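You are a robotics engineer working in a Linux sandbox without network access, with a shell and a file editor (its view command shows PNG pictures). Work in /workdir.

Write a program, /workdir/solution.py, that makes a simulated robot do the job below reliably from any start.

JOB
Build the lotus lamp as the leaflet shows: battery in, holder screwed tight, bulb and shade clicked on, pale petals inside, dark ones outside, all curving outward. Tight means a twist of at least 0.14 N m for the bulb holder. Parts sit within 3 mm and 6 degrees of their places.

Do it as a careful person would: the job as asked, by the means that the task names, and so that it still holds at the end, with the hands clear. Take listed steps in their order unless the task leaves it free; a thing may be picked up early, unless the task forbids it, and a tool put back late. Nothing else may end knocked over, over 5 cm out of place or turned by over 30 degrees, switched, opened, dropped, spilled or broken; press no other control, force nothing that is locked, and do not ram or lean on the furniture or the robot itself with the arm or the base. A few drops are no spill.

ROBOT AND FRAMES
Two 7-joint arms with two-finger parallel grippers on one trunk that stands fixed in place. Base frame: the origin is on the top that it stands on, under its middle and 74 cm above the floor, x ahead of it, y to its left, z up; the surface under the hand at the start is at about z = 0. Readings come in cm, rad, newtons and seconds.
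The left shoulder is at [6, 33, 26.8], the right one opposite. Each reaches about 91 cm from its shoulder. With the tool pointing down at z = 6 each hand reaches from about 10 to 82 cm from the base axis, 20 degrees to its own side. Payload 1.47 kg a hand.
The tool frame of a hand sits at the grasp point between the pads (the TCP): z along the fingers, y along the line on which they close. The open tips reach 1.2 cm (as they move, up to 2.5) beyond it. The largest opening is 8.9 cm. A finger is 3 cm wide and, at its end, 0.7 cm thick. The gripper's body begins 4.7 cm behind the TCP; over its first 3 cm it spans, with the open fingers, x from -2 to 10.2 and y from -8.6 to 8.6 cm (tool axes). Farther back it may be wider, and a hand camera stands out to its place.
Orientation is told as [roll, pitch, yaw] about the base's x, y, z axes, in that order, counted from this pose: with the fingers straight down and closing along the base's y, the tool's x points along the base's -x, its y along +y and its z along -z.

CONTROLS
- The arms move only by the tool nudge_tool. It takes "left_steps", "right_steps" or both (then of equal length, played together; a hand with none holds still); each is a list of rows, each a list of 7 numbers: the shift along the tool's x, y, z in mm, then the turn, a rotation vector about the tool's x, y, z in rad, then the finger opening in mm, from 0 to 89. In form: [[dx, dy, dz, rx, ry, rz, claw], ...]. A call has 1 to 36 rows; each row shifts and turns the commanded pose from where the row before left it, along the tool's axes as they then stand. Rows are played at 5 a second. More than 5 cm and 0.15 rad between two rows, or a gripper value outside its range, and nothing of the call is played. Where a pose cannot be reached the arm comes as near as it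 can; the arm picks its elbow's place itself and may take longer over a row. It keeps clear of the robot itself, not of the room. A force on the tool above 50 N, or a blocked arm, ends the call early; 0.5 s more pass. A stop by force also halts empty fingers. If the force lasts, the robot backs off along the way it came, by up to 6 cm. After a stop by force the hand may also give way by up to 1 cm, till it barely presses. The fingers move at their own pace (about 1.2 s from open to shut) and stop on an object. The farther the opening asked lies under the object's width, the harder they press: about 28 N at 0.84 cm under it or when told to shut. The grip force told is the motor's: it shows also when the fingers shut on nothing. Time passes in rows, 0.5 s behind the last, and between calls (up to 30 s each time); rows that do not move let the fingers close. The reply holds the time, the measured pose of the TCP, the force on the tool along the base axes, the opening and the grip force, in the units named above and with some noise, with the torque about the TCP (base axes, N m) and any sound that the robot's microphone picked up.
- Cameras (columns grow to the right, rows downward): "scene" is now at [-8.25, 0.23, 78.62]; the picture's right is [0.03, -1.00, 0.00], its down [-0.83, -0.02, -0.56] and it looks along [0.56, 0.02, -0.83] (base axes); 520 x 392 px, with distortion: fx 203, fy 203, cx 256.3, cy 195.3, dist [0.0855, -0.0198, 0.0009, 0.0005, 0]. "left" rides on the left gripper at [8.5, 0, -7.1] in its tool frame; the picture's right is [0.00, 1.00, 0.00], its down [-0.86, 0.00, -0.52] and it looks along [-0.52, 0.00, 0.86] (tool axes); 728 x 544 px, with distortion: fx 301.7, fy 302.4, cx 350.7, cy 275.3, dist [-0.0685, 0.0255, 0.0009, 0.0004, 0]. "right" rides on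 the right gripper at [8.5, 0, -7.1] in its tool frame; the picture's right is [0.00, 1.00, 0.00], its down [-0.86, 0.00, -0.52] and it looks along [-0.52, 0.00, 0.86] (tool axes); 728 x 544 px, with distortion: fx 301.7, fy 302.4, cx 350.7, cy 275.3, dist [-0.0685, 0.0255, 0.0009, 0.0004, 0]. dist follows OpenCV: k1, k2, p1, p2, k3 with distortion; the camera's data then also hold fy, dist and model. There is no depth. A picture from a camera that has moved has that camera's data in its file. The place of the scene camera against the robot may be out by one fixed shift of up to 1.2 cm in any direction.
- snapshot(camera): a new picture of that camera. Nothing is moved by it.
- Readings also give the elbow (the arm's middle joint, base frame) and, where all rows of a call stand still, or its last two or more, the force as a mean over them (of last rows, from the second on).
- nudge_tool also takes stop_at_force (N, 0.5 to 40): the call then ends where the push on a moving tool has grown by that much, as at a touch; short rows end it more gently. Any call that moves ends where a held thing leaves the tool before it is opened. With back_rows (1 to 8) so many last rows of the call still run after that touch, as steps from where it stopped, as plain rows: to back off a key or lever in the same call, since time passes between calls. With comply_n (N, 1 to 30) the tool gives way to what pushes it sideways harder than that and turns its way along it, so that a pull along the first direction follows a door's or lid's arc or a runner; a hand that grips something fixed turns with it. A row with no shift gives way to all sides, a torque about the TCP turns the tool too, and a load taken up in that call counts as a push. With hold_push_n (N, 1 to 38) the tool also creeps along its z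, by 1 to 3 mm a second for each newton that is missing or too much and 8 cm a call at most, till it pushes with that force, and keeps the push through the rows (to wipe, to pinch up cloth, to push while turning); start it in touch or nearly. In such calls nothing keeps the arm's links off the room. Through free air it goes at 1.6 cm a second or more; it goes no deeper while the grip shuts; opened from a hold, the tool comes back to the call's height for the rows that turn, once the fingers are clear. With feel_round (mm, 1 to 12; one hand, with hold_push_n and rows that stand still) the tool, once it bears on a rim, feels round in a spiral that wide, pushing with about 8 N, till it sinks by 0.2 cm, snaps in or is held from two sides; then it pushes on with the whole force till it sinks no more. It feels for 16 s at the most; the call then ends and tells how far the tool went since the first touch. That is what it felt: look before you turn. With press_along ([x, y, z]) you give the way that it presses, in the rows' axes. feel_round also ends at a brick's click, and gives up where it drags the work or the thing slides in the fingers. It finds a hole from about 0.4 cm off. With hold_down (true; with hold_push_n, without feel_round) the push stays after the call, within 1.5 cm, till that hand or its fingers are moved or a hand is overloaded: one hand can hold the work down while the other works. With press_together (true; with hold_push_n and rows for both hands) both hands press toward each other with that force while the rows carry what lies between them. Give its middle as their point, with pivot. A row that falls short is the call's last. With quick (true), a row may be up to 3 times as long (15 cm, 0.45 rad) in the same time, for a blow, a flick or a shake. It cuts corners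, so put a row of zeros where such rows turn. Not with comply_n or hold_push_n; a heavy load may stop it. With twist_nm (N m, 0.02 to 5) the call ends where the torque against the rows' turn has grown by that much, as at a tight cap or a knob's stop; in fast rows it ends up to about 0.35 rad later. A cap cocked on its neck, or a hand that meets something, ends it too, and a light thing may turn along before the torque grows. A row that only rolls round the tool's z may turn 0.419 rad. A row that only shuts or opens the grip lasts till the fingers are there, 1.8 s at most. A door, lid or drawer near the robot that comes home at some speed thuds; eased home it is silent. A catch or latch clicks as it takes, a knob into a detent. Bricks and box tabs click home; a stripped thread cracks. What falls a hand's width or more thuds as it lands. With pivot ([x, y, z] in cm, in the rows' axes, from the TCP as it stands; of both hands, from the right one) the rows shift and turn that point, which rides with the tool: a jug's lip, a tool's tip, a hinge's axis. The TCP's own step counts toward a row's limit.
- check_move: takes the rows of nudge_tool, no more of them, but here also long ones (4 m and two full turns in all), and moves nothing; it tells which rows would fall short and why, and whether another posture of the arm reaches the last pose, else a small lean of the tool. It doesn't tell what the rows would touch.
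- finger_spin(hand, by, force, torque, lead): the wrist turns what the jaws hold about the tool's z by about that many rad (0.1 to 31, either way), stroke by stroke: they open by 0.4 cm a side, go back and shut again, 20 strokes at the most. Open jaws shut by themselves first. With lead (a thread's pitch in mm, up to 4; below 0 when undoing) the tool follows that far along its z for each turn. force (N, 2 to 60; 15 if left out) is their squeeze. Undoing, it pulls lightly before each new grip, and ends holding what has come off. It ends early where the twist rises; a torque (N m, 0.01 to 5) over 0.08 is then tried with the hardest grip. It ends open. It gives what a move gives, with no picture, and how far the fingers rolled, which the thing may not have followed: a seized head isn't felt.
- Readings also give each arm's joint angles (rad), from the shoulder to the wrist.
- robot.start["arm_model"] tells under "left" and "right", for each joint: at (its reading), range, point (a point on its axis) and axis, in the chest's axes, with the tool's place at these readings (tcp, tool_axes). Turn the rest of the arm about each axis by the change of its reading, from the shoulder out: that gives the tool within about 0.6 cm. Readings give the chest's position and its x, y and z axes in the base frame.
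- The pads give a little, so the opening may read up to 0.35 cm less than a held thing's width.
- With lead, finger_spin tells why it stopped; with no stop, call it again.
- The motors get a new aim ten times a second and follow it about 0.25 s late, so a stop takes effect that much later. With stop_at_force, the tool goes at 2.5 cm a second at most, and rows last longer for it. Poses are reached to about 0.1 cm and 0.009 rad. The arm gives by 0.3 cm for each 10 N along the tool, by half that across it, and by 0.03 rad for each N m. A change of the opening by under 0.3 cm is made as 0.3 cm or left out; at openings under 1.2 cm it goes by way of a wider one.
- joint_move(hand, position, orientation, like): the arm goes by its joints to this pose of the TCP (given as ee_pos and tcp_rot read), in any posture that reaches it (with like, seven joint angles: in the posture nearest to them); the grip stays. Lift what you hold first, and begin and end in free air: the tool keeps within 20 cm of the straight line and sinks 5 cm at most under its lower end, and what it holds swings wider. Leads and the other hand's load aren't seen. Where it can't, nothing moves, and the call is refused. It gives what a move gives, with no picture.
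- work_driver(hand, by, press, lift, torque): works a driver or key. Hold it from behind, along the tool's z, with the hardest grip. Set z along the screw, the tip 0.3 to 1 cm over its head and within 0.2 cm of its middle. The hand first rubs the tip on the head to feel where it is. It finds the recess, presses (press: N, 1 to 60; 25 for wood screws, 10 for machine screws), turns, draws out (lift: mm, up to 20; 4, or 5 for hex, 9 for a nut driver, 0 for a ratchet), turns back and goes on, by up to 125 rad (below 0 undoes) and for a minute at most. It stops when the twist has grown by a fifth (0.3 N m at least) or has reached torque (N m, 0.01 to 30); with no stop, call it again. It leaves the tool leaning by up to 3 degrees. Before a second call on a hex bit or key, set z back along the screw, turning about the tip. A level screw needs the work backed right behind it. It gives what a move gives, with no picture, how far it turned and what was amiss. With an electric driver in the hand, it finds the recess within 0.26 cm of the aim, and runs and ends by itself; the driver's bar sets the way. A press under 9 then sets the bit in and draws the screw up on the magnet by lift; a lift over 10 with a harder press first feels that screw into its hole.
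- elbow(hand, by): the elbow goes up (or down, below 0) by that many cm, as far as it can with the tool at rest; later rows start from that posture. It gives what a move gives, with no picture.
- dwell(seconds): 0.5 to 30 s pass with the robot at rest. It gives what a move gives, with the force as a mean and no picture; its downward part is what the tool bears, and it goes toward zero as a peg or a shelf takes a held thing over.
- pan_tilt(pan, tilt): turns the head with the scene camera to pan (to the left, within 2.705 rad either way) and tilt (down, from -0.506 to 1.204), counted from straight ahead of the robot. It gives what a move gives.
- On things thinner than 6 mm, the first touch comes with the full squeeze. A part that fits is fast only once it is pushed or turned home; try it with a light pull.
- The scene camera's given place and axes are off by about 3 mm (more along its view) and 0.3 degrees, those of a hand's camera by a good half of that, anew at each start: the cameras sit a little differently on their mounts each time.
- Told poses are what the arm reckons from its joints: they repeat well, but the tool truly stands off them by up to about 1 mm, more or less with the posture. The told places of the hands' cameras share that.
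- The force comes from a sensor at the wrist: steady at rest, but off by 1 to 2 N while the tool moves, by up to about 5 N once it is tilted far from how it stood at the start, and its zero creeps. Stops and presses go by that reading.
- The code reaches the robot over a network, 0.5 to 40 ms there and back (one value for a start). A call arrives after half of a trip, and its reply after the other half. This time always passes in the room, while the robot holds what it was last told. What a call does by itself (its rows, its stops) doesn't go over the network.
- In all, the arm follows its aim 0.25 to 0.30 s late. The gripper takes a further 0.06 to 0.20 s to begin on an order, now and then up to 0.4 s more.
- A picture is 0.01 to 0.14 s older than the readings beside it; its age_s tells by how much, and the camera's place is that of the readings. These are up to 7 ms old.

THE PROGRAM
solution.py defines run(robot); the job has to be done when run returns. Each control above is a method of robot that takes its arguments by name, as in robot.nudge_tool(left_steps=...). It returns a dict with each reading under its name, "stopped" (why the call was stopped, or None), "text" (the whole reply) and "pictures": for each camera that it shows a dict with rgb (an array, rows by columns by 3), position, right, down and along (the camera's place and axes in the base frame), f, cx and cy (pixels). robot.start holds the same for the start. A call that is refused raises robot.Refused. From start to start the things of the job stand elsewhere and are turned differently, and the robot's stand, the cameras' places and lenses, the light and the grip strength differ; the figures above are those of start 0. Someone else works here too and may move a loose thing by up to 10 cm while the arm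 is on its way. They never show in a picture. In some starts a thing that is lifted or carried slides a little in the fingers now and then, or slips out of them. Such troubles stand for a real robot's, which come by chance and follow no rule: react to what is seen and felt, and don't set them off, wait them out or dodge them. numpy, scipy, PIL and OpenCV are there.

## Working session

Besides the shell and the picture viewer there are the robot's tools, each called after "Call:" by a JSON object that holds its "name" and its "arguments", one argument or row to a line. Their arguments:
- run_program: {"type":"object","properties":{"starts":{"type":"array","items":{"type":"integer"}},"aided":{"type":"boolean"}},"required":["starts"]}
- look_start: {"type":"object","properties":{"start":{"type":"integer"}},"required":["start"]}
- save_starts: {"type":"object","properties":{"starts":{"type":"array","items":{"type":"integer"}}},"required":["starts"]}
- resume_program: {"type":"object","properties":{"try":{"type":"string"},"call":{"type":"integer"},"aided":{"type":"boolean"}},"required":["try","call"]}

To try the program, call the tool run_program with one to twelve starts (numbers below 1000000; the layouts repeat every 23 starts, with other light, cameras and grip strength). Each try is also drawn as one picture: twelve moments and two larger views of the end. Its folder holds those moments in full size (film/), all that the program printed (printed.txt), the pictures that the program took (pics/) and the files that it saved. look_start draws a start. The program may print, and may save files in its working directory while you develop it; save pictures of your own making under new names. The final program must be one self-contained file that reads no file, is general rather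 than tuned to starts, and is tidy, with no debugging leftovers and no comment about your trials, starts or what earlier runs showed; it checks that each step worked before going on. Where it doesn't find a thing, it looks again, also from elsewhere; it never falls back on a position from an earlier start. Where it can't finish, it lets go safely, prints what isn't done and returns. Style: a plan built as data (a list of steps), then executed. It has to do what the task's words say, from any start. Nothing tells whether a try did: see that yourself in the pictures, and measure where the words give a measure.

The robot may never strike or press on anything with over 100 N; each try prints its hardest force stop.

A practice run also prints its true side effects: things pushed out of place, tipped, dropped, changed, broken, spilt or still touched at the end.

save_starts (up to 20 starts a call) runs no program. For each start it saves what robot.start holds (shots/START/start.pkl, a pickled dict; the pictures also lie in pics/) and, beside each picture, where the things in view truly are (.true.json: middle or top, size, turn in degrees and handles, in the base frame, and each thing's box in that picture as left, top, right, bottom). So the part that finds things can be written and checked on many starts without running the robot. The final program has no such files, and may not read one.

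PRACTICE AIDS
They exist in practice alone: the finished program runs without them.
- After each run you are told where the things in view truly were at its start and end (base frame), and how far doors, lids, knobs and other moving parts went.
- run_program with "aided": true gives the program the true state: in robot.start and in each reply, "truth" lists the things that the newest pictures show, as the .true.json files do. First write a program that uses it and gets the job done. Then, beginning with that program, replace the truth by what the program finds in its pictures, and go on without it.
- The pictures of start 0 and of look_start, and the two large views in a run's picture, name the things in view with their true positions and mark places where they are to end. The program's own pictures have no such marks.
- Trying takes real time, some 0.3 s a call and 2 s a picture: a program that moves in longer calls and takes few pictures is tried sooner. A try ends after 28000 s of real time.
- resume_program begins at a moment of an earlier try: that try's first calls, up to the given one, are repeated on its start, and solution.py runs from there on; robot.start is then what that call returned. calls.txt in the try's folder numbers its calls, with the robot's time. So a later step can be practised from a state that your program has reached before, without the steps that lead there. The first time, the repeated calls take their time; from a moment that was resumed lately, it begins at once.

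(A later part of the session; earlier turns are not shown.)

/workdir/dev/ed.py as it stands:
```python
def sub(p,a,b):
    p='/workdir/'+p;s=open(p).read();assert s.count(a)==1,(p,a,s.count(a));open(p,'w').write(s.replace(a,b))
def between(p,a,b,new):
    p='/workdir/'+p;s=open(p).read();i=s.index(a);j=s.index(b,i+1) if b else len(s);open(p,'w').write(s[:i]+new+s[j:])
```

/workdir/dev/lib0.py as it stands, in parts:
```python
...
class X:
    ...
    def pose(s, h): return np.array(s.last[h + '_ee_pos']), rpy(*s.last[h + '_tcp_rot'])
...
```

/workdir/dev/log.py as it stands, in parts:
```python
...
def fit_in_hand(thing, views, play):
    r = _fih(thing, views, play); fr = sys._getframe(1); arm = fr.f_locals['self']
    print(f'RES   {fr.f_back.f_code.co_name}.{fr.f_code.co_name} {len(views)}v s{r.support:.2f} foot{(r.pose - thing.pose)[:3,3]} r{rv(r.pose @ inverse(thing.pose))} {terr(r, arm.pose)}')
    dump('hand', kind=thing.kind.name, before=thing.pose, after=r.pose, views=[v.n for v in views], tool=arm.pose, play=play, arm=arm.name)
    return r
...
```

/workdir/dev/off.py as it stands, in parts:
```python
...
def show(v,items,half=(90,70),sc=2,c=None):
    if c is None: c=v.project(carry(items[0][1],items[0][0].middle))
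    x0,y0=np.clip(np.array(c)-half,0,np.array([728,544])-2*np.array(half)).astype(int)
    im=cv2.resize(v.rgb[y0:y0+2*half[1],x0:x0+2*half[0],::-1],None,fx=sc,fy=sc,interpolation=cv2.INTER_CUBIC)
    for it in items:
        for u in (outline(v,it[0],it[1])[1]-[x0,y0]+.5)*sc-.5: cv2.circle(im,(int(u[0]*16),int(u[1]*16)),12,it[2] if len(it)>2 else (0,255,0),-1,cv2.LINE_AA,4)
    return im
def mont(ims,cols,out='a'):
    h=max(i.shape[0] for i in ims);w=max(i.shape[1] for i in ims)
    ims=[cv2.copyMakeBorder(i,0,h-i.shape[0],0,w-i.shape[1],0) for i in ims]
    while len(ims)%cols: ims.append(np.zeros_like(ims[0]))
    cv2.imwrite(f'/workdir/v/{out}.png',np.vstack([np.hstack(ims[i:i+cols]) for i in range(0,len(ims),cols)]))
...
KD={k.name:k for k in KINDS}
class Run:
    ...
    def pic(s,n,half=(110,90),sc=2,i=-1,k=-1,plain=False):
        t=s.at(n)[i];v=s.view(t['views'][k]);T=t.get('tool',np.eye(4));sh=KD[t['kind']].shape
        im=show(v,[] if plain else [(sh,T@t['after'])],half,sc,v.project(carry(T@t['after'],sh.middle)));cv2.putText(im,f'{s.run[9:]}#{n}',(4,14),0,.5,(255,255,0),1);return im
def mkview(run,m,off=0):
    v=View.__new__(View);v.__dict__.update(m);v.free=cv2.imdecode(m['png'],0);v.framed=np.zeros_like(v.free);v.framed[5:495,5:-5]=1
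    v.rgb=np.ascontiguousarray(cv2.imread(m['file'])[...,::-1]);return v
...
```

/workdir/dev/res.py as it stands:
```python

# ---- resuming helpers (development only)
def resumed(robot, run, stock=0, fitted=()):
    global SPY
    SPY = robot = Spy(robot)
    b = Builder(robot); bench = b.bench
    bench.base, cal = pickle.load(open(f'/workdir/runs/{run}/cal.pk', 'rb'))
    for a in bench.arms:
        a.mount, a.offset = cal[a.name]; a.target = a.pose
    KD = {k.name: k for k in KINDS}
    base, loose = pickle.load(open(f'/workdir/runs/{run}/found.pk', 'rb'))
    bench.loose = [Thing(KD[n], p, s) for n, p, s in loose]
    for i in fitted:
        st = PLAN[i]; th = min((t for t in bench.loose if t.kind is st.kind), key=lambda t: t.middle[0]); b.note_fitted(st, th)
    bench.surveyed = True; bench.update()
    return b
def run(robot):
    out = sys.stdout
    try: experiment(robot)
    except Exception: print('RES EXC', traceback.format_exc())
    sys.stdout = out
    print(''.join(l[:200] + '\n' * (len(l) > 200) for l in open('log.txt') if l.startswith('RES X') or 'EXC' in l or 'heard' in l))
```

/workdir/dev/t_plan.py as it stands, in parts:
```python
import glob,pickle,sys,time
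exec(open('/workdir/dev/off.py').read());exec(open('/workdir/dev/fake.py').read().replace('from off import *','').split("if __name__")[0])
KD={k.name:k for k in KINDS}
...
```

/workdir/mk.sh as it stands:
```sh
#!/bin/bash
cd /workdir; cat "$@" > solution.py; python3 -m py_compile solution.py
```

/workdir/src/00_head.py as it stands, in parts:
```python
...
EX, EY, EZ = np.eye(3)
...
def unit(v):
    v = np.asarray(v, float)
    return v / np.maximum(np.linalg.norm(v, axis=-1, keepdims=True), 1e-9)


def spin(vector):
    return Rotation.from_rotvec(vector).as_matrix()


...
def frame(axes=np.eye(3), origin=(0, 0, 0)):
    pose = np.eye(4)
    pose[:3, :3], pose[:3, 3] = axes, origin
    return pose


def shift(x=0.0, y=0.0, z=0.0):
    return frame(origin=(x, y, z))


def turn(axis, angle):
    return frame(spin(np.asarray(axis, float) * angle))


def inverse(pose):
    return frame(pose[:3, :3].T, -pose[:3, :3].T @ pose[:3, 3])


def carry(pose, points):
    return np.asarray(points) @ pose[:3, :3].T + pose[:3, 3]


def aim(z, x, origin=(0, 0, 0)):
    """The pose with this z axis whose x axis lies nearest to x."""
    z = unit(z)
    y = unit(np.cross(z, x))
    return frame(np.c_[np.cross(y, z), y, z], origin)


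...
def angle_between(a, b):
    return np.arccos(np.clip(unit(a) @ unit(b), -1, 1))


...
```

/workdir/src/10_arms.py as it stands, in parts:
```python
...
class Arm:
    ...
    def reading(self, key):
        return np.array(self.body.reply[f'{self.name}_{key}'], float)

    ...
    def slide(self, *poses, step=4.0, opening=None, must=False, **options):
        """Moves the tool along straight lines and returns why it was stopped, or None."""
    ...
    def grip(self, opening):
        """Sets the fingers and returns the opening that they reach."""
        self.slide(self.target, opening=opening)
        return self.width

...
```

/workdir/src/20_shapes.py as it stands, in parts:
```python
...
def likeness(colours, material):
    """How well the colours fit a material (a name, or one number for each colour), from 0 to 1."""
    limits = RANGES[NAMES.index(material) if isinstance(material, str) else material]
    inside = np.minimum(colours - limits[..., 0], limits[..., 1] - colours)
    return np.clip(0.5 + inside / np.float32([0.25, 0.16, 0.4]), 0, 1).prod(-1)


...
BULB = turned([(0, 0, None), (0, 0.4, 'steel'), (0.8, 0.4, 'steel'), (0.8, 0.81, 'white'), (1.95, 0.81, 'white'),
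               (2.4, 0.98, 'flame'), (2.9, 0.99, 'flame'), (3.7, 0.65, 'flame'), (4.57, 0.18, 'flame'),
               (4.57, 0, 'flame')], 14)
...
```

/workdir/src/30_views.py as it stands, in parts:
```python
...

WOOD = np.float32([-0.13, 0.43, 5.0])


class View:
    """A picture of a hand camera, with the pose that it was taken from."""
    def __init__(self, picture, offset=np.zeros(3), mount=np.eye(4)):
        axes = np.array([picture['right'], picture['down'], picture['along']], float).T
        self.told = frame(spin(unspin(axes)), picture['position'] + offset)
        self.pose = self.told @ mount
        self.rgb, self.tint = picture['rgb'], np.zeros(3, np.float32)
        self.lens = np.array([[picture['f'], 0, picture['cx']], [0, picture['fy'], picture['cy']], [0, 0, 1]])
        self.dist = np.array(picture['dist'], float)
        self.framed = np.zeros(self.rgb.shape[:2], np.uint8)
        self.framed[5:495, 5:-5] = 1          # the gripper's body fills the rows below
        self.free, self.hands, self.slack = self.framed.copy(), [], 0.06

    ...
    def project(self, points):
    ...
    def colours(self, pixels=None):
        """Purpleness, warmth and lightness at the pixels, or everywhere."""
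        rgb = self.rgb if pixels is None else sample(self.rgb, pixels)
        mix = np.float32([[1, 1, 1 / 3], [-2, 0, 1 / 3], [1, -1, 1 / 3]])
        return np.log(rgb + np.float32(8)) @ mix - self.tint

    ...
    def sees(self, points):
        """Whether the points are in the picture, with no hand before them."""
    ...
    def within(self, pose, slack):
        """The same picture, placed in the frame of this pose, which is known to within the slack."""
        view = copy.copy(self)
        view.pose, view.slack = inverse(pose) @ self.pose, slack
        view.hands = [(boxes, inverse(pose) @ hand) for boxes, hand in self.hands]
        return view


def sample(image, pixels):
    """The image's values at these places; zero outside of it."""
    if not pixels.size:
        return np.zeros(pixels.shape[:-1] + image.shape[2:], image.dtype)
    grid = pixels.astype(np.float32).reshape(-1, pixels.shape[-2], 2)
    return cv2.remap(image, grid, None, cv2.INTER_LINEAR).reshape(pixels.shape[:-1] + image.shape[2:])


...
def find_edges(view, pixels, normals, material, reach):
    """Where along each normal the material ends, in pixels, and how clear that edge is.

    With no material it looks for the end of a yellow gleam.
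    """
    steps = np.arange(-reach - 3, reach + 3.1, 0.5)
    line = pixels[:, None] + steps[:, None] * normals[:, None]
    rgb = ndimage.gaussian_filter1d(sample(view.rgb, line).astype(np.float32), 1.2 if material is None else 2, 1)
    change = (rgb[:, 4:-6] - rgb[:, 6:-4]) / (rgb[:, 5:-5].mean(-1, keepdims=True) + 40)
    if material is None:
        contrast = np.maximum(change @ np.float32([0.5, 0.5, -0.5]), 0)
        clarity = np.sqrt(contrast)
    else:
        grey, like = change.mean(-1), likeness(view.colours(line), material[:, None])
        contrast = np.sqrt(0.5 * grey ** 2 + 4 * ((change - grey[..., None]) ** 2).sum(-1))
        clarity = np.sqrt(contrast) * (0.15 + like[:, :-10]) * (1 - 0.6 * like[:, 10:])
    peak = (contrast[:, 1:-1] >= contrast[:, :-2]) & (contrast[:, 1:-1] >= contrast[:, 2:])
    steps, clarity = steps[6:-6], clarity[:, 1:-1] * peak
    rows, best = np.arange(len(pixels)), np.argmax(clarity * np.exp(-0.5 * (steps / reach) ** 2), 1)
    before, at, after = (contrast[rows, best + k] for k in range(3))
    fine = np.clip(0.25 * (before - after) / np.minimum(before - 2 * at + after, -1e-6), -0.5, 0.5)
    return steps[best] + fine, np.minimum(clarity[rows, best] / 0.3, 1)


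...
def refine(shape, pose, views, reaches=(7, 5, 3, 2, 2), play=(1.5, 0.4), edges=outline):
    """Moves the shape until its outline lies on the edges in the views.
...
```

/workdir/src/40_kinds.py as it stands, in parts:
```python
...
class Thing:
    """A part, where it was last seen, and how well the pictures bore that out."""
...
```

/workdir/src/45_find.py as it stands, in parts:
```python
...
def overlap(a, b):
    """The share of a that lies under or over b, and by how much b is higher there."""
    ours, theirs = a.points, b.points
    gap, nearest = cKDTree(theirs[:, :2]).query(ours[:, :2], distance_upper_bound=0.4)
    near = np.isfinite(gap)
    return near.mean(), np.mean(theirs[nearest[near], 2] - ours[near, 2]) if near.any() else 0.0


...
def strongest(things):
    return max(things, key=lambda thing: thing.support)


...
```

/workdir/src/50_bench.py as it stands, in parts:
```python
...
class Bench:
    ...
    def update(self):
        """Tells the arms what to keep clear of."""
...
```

View /workdir/v/a.png

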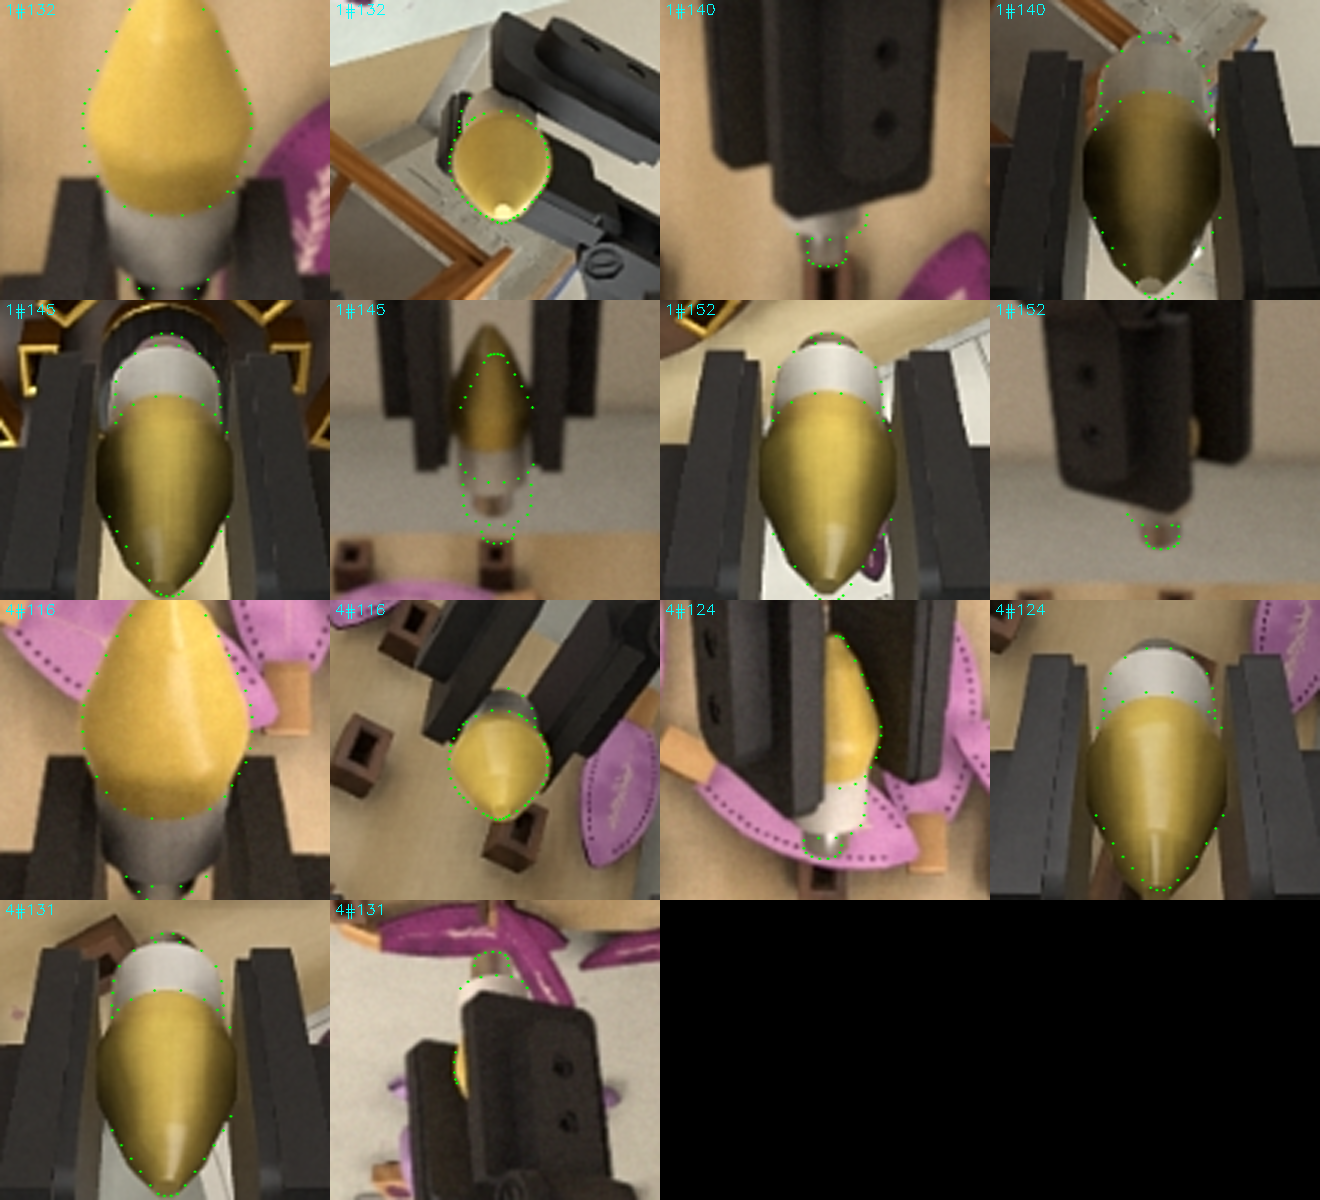

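```bash
cd /workdir/dev && python3 - <<'E'
from ed import *
sub('src/30_views.py',"self.free, self.hands, self.slack = self.framed.copy(), [], 0.06","self.free, self.hands, self.slack, self.shadow = self.framed.copy(), [], 0.06, 0.0")
sub('src/30_views.py','''        """The same picture, placed in the frame of this pose, which is known to within the slack."""
        view = copy.copy(self)
        view.pose, view.slack = inverse(pose) @ self.pose, slack
''','''        """The same picture, placed in the frame of a hand whose pose is known to within the slack.

        What that hand holds may lie in the shadow of its fingers.
        """
        view = copy.copy(self)
        view.pose, view.slack, view.shadow = inverse(pose) @ self.pose, slack, SHADOW
''')
sub('src/30_views.py',"WOOD = np.float32([-0.13, 0.43, 5.0])\n","WOOD = np.float32([-0.13, 0.43, 5.0])\nSHADOW = 1.0\n")
sub('src/30_views.py','''        grey, like = change.mean(-1), likeness(view.colours(line), material[:, None])
''','''        grey, colours = change.mean(-1), view.colours(line)
        like, lit = (likeness(colours + np.float32([0, 0, light]), material[:, None]) for light in (0, view.shadow))
''')
sub('src/30_views.py',"(0.15 + like[:, :-10])","(0.15 + np.maximum(like, lit)[:, :-10])")
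sub('dev/off.py',"v=View.__new__(View);v.__dict__.update(m);","v=View.__new__(View);v.shadow=0.;v.__dict__.update(m);")
E
cat > t_b2.py <<'E'
import off
from off import *
for run in sys.argv[1:]:
    R=Run(run)
    for t in R.things:
        if t['tag']=='hand' and t['play'][0]>.2:
            out=[]
            for sh in (0,.7,1.2):
                off.SHADOW=sh
                vs=[R.view(n) for n in t['views']];vs=[v.within(t['tool'],.04 if v.camera==t['arm'] else .12) for v in vs]
                f=fit_in_hand(Thing(KD[t['kind']],t['before']),vs,t['play'])
                out.append(f"s{f.support:.2f} {f.pose[:3,3]} {np.degrees(angle_between(f.pose[:3,2],t['before'][:3,2])):2.0f}")
            print(run[-2:],t['n'],t['kind'][:4],len(vs),t['before'][:3,3],' | '.join(out))
E
python3 t_b2.py 022_start1 022_start4 022_start19
```

```text
t1 67 batt 1 [-0.    0.    1.57] s0.39 [-0.22 -0.    1.4 ]  9 | s0.39 [-0.22 -0.    1.4 ]  9 | s0.41 [-0.49 -0.    1.87]  8
t1 70 batt 2 [-0.22 -0.    1.4 ] s0.42 [-0.01  0.01  1.52]  8 | s0.43 [0.01 0.01 1.53]  9 | s0.43 [0.   0.01 1.53]  9
t1 78 batt 2 [ 0.01 -0.06  4.42] s0.58 [-0.14 -0.    4.36]  0 | s0.59 [-0.14 -0.    4.37]  0 | s0.59 [-0.14 -0.    4.37]  0
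t1 81 batt 1 [-0.14 -0.    4.36] s0.62 [-0.2   0.    4.34]  1 | s0.62 [-0.2   0.    4.34]  1 | s0.62 [-0.2   0.    4.34]  1
t1 83 batt 1 [-0.19  0.    4.32] s0.63 [-0.19  0.    4.34]  1 | s0.64 [-0.19  0.    4.34]  1 | s0.64 [-0.19  0.    4.34]  1
t1 104 hold 1 [-0.    0.    3.89] s0.60 [-0.01 -0.    3.87]  0 | s0.61 [-0.   -0.    3.87]  0 | s0.61 [-0.   -0.    3.87]  0
t1 106 hold 1 [-0.   -0.    3.88] s0.54 [-0.01 -0.01  3.89]  1 | s0.54 [-0.01 -0.01  3.89]  1 | s0.54 [-0.01 -0.01  3.89]  1
t1 129 bulb 1 [-0.05  0.    1.91] s0.53 [-0.02  0.    1.82]  6 | s0.66 [-0.02  0.01  1.82]  6 | s0.67 [-0.02  0.01  1.82]  6
t1 132 bulb 2 [-0.02  0.    1.82] s0.62 [0.07 0.   1.73]  1 | s0.69 [0.07 0.   1.74]  1 | s0.69 [0.07 0.   1.73]  1
t1 140 bulb 2 [ 0.02 -0.03  4.4 ] s0.24 [ 0.01 -0.    4.34]  1 | s0.35 [-0.15 -0.    4.34]  5 | s0.40 [-0.15 -0.    4.34]  5
t1 145 bulb 2 [ 0.02 -0.03  4.4 ] s0.26 [-0.18 -0.    4.89]  2 | s0.43 [ 0.1  -0.01  4.39]  2 | s0.45 [ 0.1  -0.01  4.39]  2
t1 148 bulb 1 [-0.18 -0.    4.89] s0.22 [-0.27 -0.    4.84]  0 | s0.48 [-0.02 -0.01  4.38]  3 | s0.58 [-0.24 -0.01  4.82]  1
t1 152 bulb 2 [-0.18 -0.    4.89] s0.27 [0.17 0.   4.33]  3 | s0.54 [ 0.06 -0.    4.34]  6 | s0.55 [ 0.04 -0.    4.33]  6
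t1 155 bulb 1 [0.17 0.   4.33] s0.30 [ 0.17 -0.    4.34]  0 | s0.58 [ 0.08 -0.    4.42]  1 | s0.62 [ 0.07 -0.    4.44]  1
t1 157 bulb 1 [ 0.18 -0.    4.33] s0.30 [ 0.16 -0.    4.38]  1 | s0.58 [ 0.1  -0.    4.44]  1 | s0.61 [ 0.1  -0.    4.44]  1
t4 67 batt 1 [-0.    0.    4.37] s0.61 [-0.06 -0.    4.24]  0 | s0.61 [-0.06 -0.    4.24]  0 | s0.61 [-0.06 -0.    4.24]  0
t4 69 batt 1 [-0.07 -0.    4.28] s0.56 [-0.11  0.01  4.25]  0 | s0.59 [-0.1   0.01  4.25]  0 | s0.59 [-0.1   0.01  4.25]  0
t4 89 hold 1 [-0.    0.    3.89] s0.52 [ 0.03 -0.01  3.81]  0 | s0.52 [ 0.02 -0.01  3.81]  0 | s0.52 [ 0.02 -0.01  3.81]  0
t4 91 hold 1 [ 0.   -0.01  3.83] s0.54 [-0.07  0.01  3.85]  0 | s0.54 [-0.07  0.01  3.85]  0 | s0.54 [-0.07  0.01  3.85]  0
t4 113 bulb 1 [-0.05  0.    1.85] s0.63 [-0.21 -0.01  1.89]  2 | s0.72 [-0.21 -0.01  1.89]  2 | s0.75 [-0.21 -0.01  1.89]  2
t4 116 bulb 2 [-0.21 -0.01  1.89] s0.64 [-0.21 -0.01  1.89]  0 | s0.71 [-0.21 -0.01  1.89]  0 | s0.72 [-0.21 -0.01  1.89]  0
t4 124 bulb 2 [-0.01 -0.    4.41] s0.58 [-0.16 -0.    4.27]  5 | s0.79 [-0.04 -0.    4.23]  2 | s0.79 [-0.04 -0.    4.23]  2
t4 127 bulb 1 [-0.16 -0.    4.27] s0.36 [-1.42 -0.    3.86] 29 | s0.57 [-0.06 -0.    4.18]  2 | s0.62 [-0.04 -0.    4.2 ]  3
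t4 131 bulb 2 [-0.16 -0.    4.27] s0.54 [-0.02 -0.    4.26]  4 | s0.64 [-0.07 -0.    4.26]  3 | s0.64 [-0.07 -0.    4.26]  3
t4 134 bulb 1 [-0.02 -0.    4.26] s0.33 [-0.07 -0.    4.3 ]  0 | s0.55 [-0.04 -0.    4.29]  0 | s0.57 [-0.03 -0.    4.29]  0
t4 136 bulb 1 [-0.02 -0.    4.26] s0.34 [ 0.   -0.    4.27]  1 | s0.61 [ 0.   -0.    4.28]  1 | s0.64 [-0.   -0.    4.29]  1
19 67 batt 1 [0.   0.   1.28] s0.61 [-0.13 -0.01  1.21]  1 | s0.63 [-0.13 -0.01  1.21]  1 | s0.63 [-0.14 -0.01  1.24]  1
19 70 batt 2 [-0.13 -0.01  1.21] s0.67 [-0.07 -0.01  1.19]  0 | s0.68 [-0.07 -0.01  1.19]  0 | s0.68 [-0.07 -0.01  1.19]  0
19 78 batt 2 [-0.01  0.04  4.38] s0.67 [-0.01  0.    4.44]  1 | s0.68 [-0.01  0.    4.44]  1 | s0.69 [-0.01  0.    4.44]  1
19 81 batt 1 [-0.01  0.    4.44] s0.59 [0.06 0.01 4.48]  1 | s0.60 [0.06 0.01 4.48]  1 | s0.60 [0.06 0.01 4.48]  1
19 83 batt 1 [0.02 0.01 4.47] s0.65 [0.03 0.   4.45]  1 | s0.66 [0.02 0.   4.45]  1 | s0.66 [0.02 0.   4.45]  1
19 104 hold 1 [ 0.   -0.    3.89] s0.54 [ 0.04 -0.01  3.83]  1 | s0.55 [ 0.04 -0.01  3.83]  1 | s0.55 [ 0.04 -0.01  3.83]  1
19 106 hold 1 [-0.01 -0.01  3.86] s0.57 [-0.04 -0.01  3.85]  0 | s0.59 [-0.03 -0.01  3.84]  0 | s0.59 [-0.03 -0.01  3.84]  0
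19 129 bulb 1 [-0.05  0.    2.01] s0.58 [-0.16  0.    1.9 ]  4 | s0.63 [-0.14  0.    1.89]  4 | s0.65 [-0.14  0.    1.88]  4
19 132 bulb 2 [-0.16  0.    1.9 ] s0.66 [-0.26 -0.    1.97]  2 | s0.72 [-0.25  0.    1.97]  1 | s0.73 [-0.25  0.    1.97]  1
19 140 bulb 2 [ 0.05 -0.05  4.45] s0.35 [-0.23 -0.    4.28]  8 | s0.62 [-0.15 -0.01  4.39]  2 | s0.69 [-0.14 -0.01  4.38]  2
19 143 bulb 1 [-0.23 -0.    4.28] s0.21 [-1.42 -0.    3.9 ] 29 | s0.43 [-1.42 -0.    3.88] 29 | s0.45 [-1.42 -0.    3.88] 29
19 147 bulb 2 [-0.23 -0.    4.28] s0.19 [-0.9  -0.    4.84]  5 | s0.33 [-0.05 -0.    3.97]  2 | s0.38 [-0.01 -0.    4.08]  0
19 153 bulb 2 [-0.23 -0.    4.28] s0.17 [-1.39 -0.    3.79] 29 | s0.32 [-0.9 -0.   4.8]  1 | s0.38 [-0.1  -0.    3.99]  2
19 159 bulb 2 [-0.23 -0.    4.28] s0.26 [-1.33 -0.    3.71] 29 | s0.33 [-0.03 -0.    3.96]  2 | s0.37 [-0.03 -0.    3.96]  2
19 162 bulb 1 [-1.33 -0.    3.71] s0.30 [-1.34 -0.    3.7 ]  0 | s0.40 [-0.44 -0.    3.67]  0 | s0.46 [-0.43 -0.    3.66]  0
19 164 bulb 1 [-1.33 -0.    3.71] s0.29 [-1.37 -0.    3.68]  0 | s0.39 [-1.37 -0.    3.67]  0 | s0.49 [-1.2  0.   3. ]  1
```

```bash
cd /workdir/dev && sed -i 's/^SHADOW = 1.0/SHADOW = 1.2/' ../src/30_views.py && cat > t_b.py <<'E'
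from off import *
ims=[]
R=Run('022_start19')
for t in R.things:
    if t['tag']=='hand' and t['kind']=='bulb' and t['n']>=140:
        vs=[R.view(n) for n in t['views']];vs=[v.within(t['tool'],.04 if v.camera==t['arm'] else .12) for v in vs]
        f=fit_in_hand(Thing(KD[t['kind']],t['before']),vs,t['play'])
        for v in vs:
            im=show(v,[(BULB,f.pose)],(55,60),2.5,v.project(np.array([0,0,2.2])));cv2.putText(im,str(t['n']),(4,14),0,.5,(255,255,0),1);ims.append(im)
print(len(ims));mont(ims[:10],5)
E
python3 t_b.py; grep -A12 "#135 " ../runs/022_start19/log.txt | cut -c1-140
```

```text
13
#135 t284.0 nudge R [43.84, 12.06, 23.52] [0.004, 0.867, -1.574] F[0.9, 0.2, -0.5] w1.92 g17.9  
RES   squeeze True w1.92/2.00 g17.9
#136 t285.1 nudge L [43.9, 16.54, 22.36] [0.002, 0.667, 1.567] F[0.0, 0.6, -0.2] w3.08 g0.1  
#137 t285.9 nudge L [44.0, 18.38, 24.78] [-0.002, 0.668, 1.566] F[0.0, 0.8, 0.0] w3.08 g0.0  
#138 t287.5 nudge L [43.93, 21.47, 28.67] [-0.005, 0.66, 1.567] F[-0.1, 0.2, -0.3] w8.88 g0.0  
#139 snap left cpu27
#140 snap right cpu27
RES   hand_over.measure 2v s0.35 foot[-0.27  0.05 -0.16] r[-12.  -0. 180.] 
#141 t289.6 nudge L [39.99, 38.03, 28.07] [-0.005, 0.009, 1.196] F[-0.2, 0.2, 0.1] w8.88 g0.0  
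#142 t292.0 nudge R [44.14, -3.35, 14.2] [-0.004, 0.134, -0.787] F[0.2, 0.2, -0.3] w1.92 g18.3  
#143 snap right cpu27
RES   bring.slipped 1v s0.21 foot[-1.19  0.   -0.38] r[  0. -29.   0.] 
RES show
```

View /workdir/v/a.png

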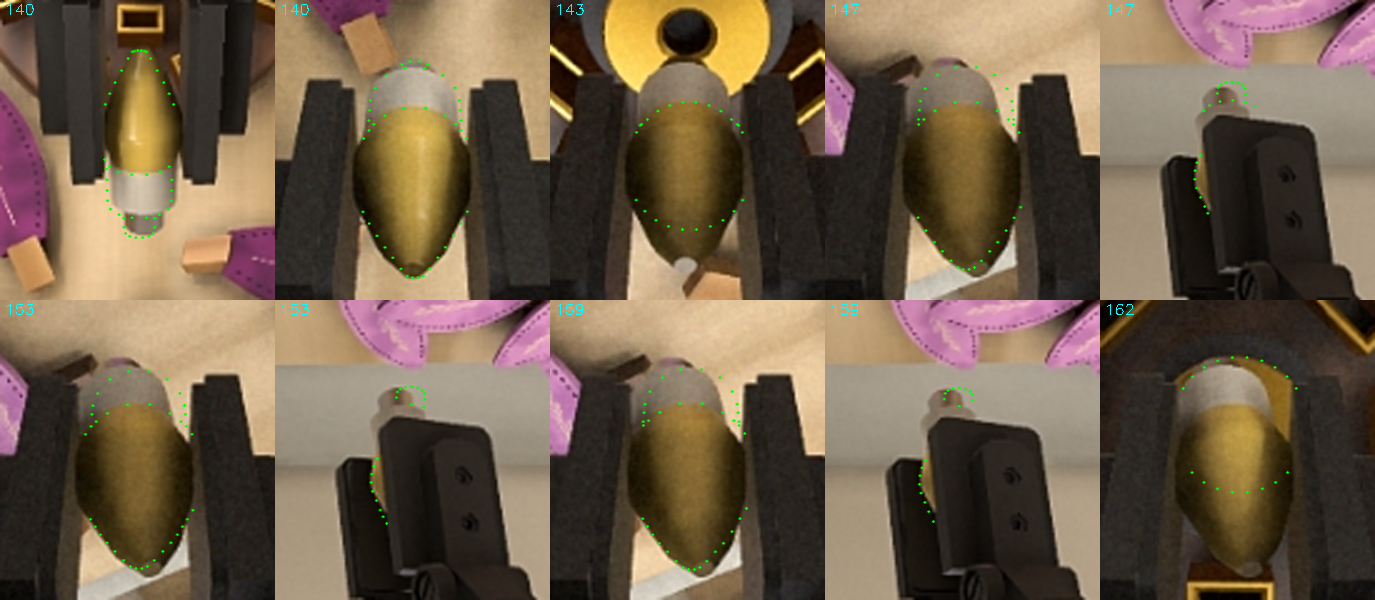

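```bash
cd /workdir/dev && python3 - <<'E'
from ed import *
between('src/45_find.py','def fit_in_hand(','def overlap(','''def fit_in_hand(thing, views, play):
    """The thing, moved onto its outline in views that are placed in the tool frame.

    Round parts stay midway between the pads, and all but the bulging bulb stay parallel to them.
    """
    shape, pose, (place, tilt) = thing.kind.shape, thing.pose, play
    play = (place, place, place, tilt, tilt, tilt)
    if not thing.kind.is_petal:
        rocks = shape is BULB
        along = pose[:3, 2] * (1, rocks, 1)
        pose = aim(along, np.cross(EY, along), thing.middle * (1, 0, 1)) @ shift(*-shape.middle)
        play = (place, 0.02, place, tilt if rocks else 0.005, tilt, 0.005)
    fits = [Thing(thing.kind, *refine(shape, pose, views, (12, 8, 5, 3, 2, 2) if place > 0.2 else (4, 3, 2), play))]
    pads, across = shift(z=1.6), pose[:3, 0] * np.sign(pose[1, 0])
    if thing.kind.is_petal and 0.7 < across[1] < 0.99:
        squared = pads @ frame(spin(np.cross(across, EY))) @ inverse(pads) @ pose
        fits.append(Thing(thing.kind, *refine(shape, squared, views, (12, 8, 5, 3, 2, 2), play)))
    best = strongest(fits) if strongest(fits).support > fits[0].support + 0.03 else fits[0]
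    if best.support < 0.5 and place > 0.2:
        slips = [pads @ turn(EY, angle) @ inverse(pads) for angle in (-0.5, -0.3, -0.15, 0.15, 0.3, 0.5)]
        slips += [shift(x, 0, z) for x, z in ((0.9, 0), (-0.9, 0), (0, 0.9), (0, -0.9))]
        slid = strongest([Thing(thing.kind, *refine(shape, slip @ pose, views, (14, 8, 5, 3, 2, 2), play)) for slip in slips])
        best = slid if slid.support > best.support + 0.1 else best
    return best


''')
E
sed -i 's/for sh in (0,.7,1.2)/for sh in (1.2,)/; s/ {np.degrees(angle_between(f.pose\[:3,2\],t\[.before.\]\[:3,2\])):2.0f}/ {f.pose[:3,2]}/' t_b2.py; python3 t_b2.py 022_start1 022_start4 022_start19 | grep bulb; python3 t_b.py
```

```text
t1 129 bulb 1 [-0.05  0.    1.91] s0.66 [-0.01 -0.01  1.81] [1.   0.01 0.  ]
t1 132 bulb 2 [-0.02  0.    1.82] s0.70 [ 0.07 -0.    1.74] [ 1.    0.   -0.02]
t1 140 bulb 2 [ 0.02 -0.03  4.4 ] s0.42 [-0.12  0.11  4.3 ] [ 0.07 -0.05 -1.  ]
t1 145 bulb 2 [ 0.02 -0.03  4.4 ] s0.48 [0.03 0.06 4.41] [ 0.04 -0.03 -1.  ]
t1 148 bulb 1 [-0.18 -0.    4.89] s0.59 [-0.22  0.03  4.79] [-0.04 -0.02 -1.  ]
t1 152 bulb 2 [-0.18 -0.    4.89] s0.57 [0.07 0.04 4.35] [ 0.06 -0.02 -1.  ]
t1 155 bulb 1 [0.17 0.   4.33] s0.64 [0.08 0.03 4.43] [ 0.03 -0.01 -1.  ]
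t1 157 bulb 1 [ 0.18 -0.    4.33] s0.66 [0.08 0.03 4.47] [ 0.03 -0.02 -1.  ]
t4 113 bulb 1 [-0.05  0.    1.85] s0.78 [-0.21 -0.02  1.89] [ 1.    0.01 -0.08]
t4 116 bulb 2 [-0.21 -0.01  1.89] s0.73 [-0.21 -0.02  1.89] [ 1.    0.   -0.08]
t4 124 bulb 2 [-0.01 -0.    4.41] s0.81 [-0.04  0.01  4.24] [ 0.02 -0.01 -1.  ]
t4 127 bulb 1 [-0.16 -0.    4.27] s0.65 [-0.08  0.04  4.22] [ 0.05 -0.02 -1.  ]
t4 131 bulb 2 [-0.16 -0.    4.27] s0.65 [-0.08  0.02  4.26] [ 0.05 -0.01 -1.  ]
t4 134 bulb 1 [-0.02 -0.    4.26] s0.61 [-0.06  0.02  4.3 ] [ 0.03 -0.01 -1.  ]
t4 136 bulb 1 [-0.02 -0.    4.26] s0.65 [-0.02  0.02  4.31] [ 0.02 -0.01 -1.  ]
19 129 bulb 1 [-0.05  0.    2.01] s0.64 [-0.14 -0.    1.88] [ 1.    0.   -0.07]
19 132 bulb 2 [-0.16  0.    1.9 ] s0.73 [-0.24  0.    1.96] [ 1.   -0.   -0.04]
19 140 bulb 2 [ 0.05 -0.05  4.45] s0.70 [-0.15 -0.03  4.4 ] [ 0.04  0.01 -1.  ]
19 143 bulb 1 [-0.23 -0.    4.28] s0.39 [-0.03  0.03  4.16] [ 0.1  -0.02 -1.  ]
19 147 bulb 2 [-0.23 -0.    4.28] s0.44 [ 0.05 -0.11  3.92] [ 0.13  0.05 -0.99]
19 153 bulb 2 [-0.23 -0.    4.28] s0.31 [-0.25 -0.13  4.47] [ 0.05  0.06 -1.  ]
19 159 bulb 2 [-0.23 -0.    4.28] s0.42 [ 0.03 -0.1   3.89] [ 0.14  0.05 -0.99]
19 162 bulb 1 [-1.33 -0.    3.71] s0.43 [-1.22  0.01  4.79] [ 0.61 -0.01 -0.8 ]
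19 164 bulb 1 [-1.33 -0.    3.71] s0.46 [-1.37  0.06  3.68] [ 0.61 -0.02 -0.79]
13
```

View /workdir/v/a.png

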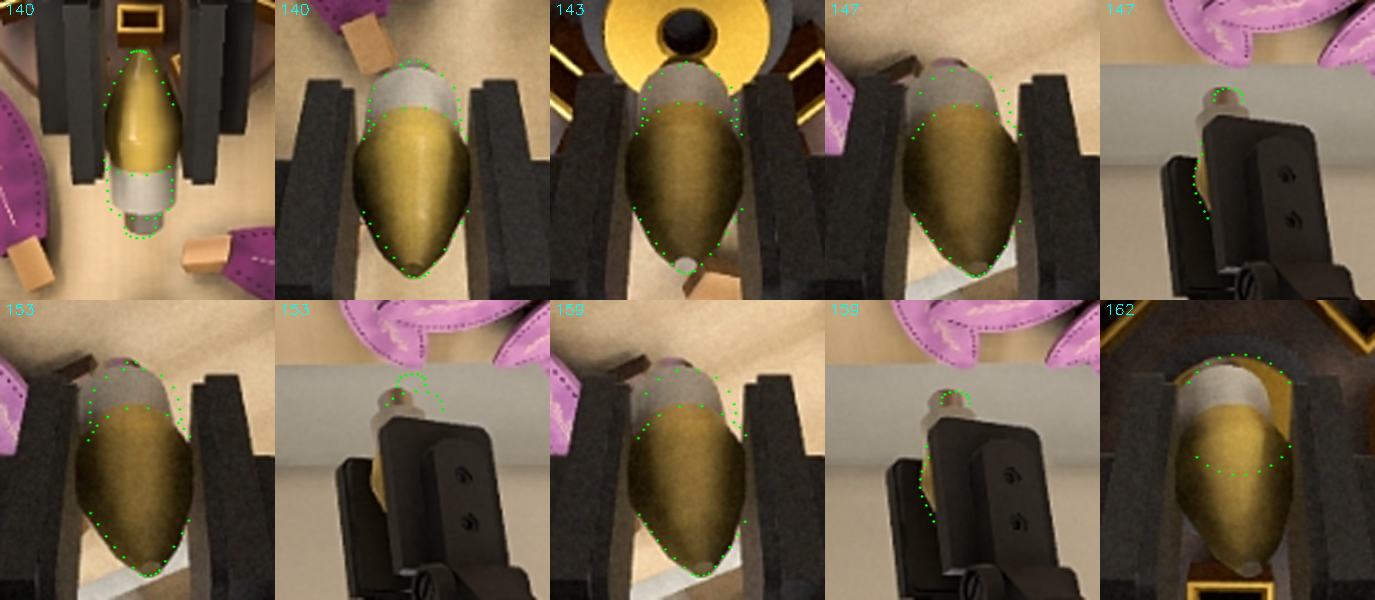

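```bash
cd /workdir && cat > dev/x15.py <<'E'
def experiment(robot):
    b = resumed(robot, '022_start1', fitted=(0, 1)); bench = b.bench; L, R = bench.arms
    def rep(t): print('RES X', t, R.pose[:3, 3] - R.offset, R.target[:3, 3] - R.offset, R.force, R.reading('tcp_rot'), R.reading('wrist_torque'))
    R.opening = 1.5
    rep('start')
    for k in range(2):
        R.play([[0, 0, 0, 0, 0, 0, 15]] * 8, comply_n=1.5); R.target = R.pose; rep('comply')
    R.grip(3.15); rep('open')
    for d in ((0,0,2),(0,0,2)):
        R.slide(shift(*d) @ R.target); rep(d)
E
./mk.sh src/*.py dev/devlib.py dev/log.py dev/res.py dev/x15.py
```

```text
(no output)
```

Call:
{"name": "resume_program", "arguments": {
  "try": "runs/022_start1",
  "call": 160
}}

```text
start 1: the program ran to its end; ended at 328 s after 5 calls; force stops 0; side effects: none; picture: runs/029_start1/film.png
truly, at the start (base frame, cm): battery pack middle [48.2, -42.4, 1.5], turned -3.0 degrees; pale lamp petal middle [52.4, -10.4, 1.4], turned -139.0 degrees; pale lamp petal middle [38.4, -10.8, 1.4], turned -141.0 degrees; pale lamp petal middle [47.5, -22.2, 1.4], turned -10.0 degrees; pale lamp petal middle [61.9, -5.7, 1.4], turned -151.0 degrees; pale lamp petal middle [27.1, -25.3, 1.0], turned -14.0 degrees; pale lamp petal middle [58.5, -31.7, 1.4], turned -117.0 degrees; pale lamp petal middle [47.5, -30.4, 1.4], turned 87.0 degrees; pale lamp petal middle [62.8, -20.0, 1.4], turned 166.0 degrees; dark lamp petal middle [42.2, 45.5, 1.0], turned -27.0 degrees; dark lamp petal middle [50.1, 30.0, 7.1], turned 90.0 degrees; dark lamp petal middle [32.0, 44.6, 1.1], turned -19.0 degrees; dark lamp petal middle [48.7, 41.7, 1.7], turned 87.0 degrees; dark lamp petal middle [31.0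, 32.5, 1.6], turned -23.0 degrees; dark lamp petal middle [39.7, 26.1, 2.3], turned 164.0 degrees; dark lamp petal middle [31.4, 20.1, 3.4], turned 60.0 degrees
truly, at the end (base frame, cm): pale lamp petal middle [52.6, -10.8, 1.4], turned -137.0 degrees; pale lamp petal middle [38.4, -10.8, 1.4], turned -141.0 degrees; pale lamp petal middle [47.5, -22.2, 1.4], turned -10.0 degrees; pale lamp petal middle [61.9, -5.7, 1.4], turned -151.0 degrees; pale lamp petal middle [27.0, -25.3, 0.9], turned -13.0 degrees; pale lamp petal middle [58.5, -31.7, 1.4], turned -117.0 degrees; pale lamp petal middle [47.5, -30.5, 1.4], turned 87.0 degrees; pale lamp petal middle [62.8, -20.0, 1.4], turned 166.0 degrees; dark lamp petal middle [42.2, 45.5, 1.0], turned -27.0 degrees; dark lamp petal middle [50.1, 30.0, 7.1], turned 90.0 degrees; dark lamp petal middle [32.0, 44.7, 1.0], turned -18.0 degrees; dark lamp petal middle [48.8, 41.7, 1.7], turned 87.0 degrees; dark lamp petal middle [31.0, 32.5, 1.6], turned -23.0 degrees; dark lamp petal middle [39.7, 26.1, 2.3], turned 165.0 degrees; dark lamp petal middle [31.5, 20.1, 3.4], turned 60.0 degrees; dark lamp petal middle [56.2, 20.4, 3.4], turned 28.0 degrees
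RES X start [44.37  1.32 11.38] [44.37  1.32 11.38] [-0.5  7.8  5.3] [-0.02  0.02  3.  ] [0.13 0.04 0.01]
RES X comply [44.37  1.3  11.38] [44.37  1.3  11.38] [-0.5  7.9  5.5] [-0.02  0.02  3.  ] [0.14 0.03 0.  ]
RES X comply [44.37  1.28 11.39] [44.37  1.28 11.39] [-0.5  7.8  5.4] [-0.02  0.02  3.  ] [0.13 0.04 0.  ]
RES X open [44.37  1.29 11.38] [44.37  1.28 11.39] [0.4 0.2 0. ] [-0.02  0.02  3.  ] [-0.05  0.05  0.01]
RES X (0, 0, 2) [44.35  0.66 12.89] [44.37  1.28 13.39] [0.5 0.1 0.1] [-0.01  0.01  2.99] [-0.01  0.07  0.01]
RES X (0, 0, 2) [44.44  0.71 14.91] [44.37  1.28 15.39] [0.7 0.3 0.2] [-0.01  0.01  2.99] [-0.05  0.09  0.01]
```

```bash
cd /workdir/dev && cat > t_b.py <<'E'
from off import *
ims=[]
for run in ('022_start1','022_start19','022_start4'):
    R=Run(run)
    for t in R.things:
        if t['tag'] in('hand','pick') and t['kind']=='battery' and t['play'][0]>.2 if 'play' in t else t.get('kind')=='battery':
            for k in range(len(t['views'])) if t['tag']=='hand' else [-1]:
                im=R.pic(t['n'],(70,70),1.6,k=k,plain=True);T=t.get('tool',np.eye(4))@t['after'];ims.append(im)
print(len(ims));mont(ims[:24],6)
E
python3 t_b.py
```

```text
22
```

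View /workdir/v/a.png

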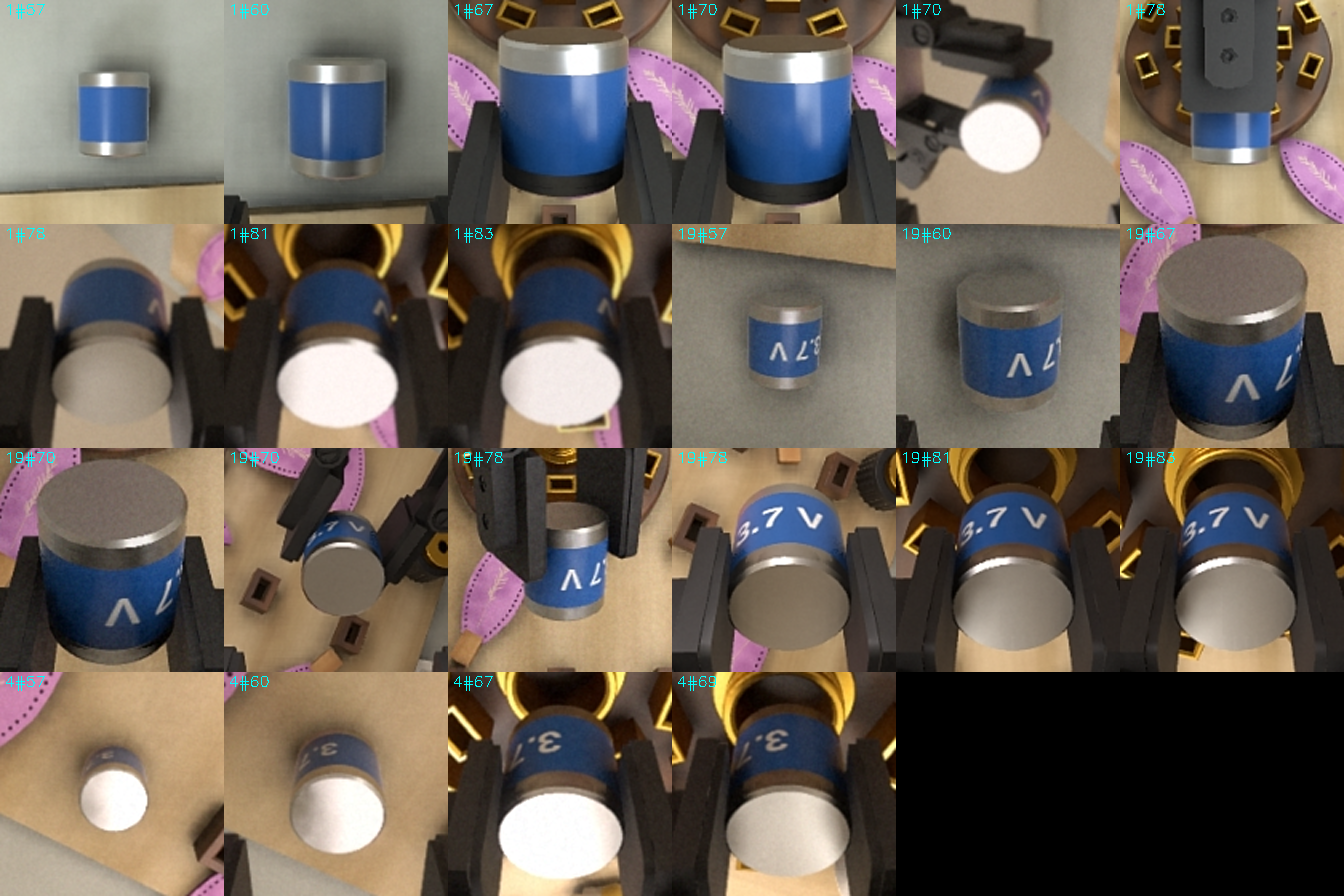

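```bash
cd /workdir/dev && cat > t_lbl.py <<'E'
from off import *
def unwrap(v,pose):
    a,z=np.meshgrid(np.arange(0,360,2.)*np.pi/180,np.linspace(2.75,.65,40))
    n=np.stack([np.cos(a),np.sin(a),0*a],-1);P=carry(pose,1.52*n+z[...,None]*EZ)
    face=(unit(v.place-P)*(n@pose[:3,:3].T)).sum(-1)>.2
    ok=face&v.sees(P.reshape(-1,3)).reshape(face.shape)
    return sample(v.rgb,v.project(P))[...,::-1]*ok[...,None].astype(np.uint8)
ims=[]
for run in ('022_start1','022_start19','022_start4'):
    R=Run(run)
    for t in R.things:
        if t.get('kind')=='battery' and t.get('play',[1])[0]>.2:
            T=t.get('tool',np.eye(4))@t['after']
            for n in t['views'][-(1+(t['tag']=='hand')):]:
                im=cv2.resize(unwrap(R.view(n),T),None,fx=2.4,fy=2.4);cv2.putText(im,f'{run[9:]}#{n}',(2,12),0,.4,(0,255,255));ims.append(im)
mont(ims,3)
E
python3 t_lbl.py
```

```text
(no output)
```

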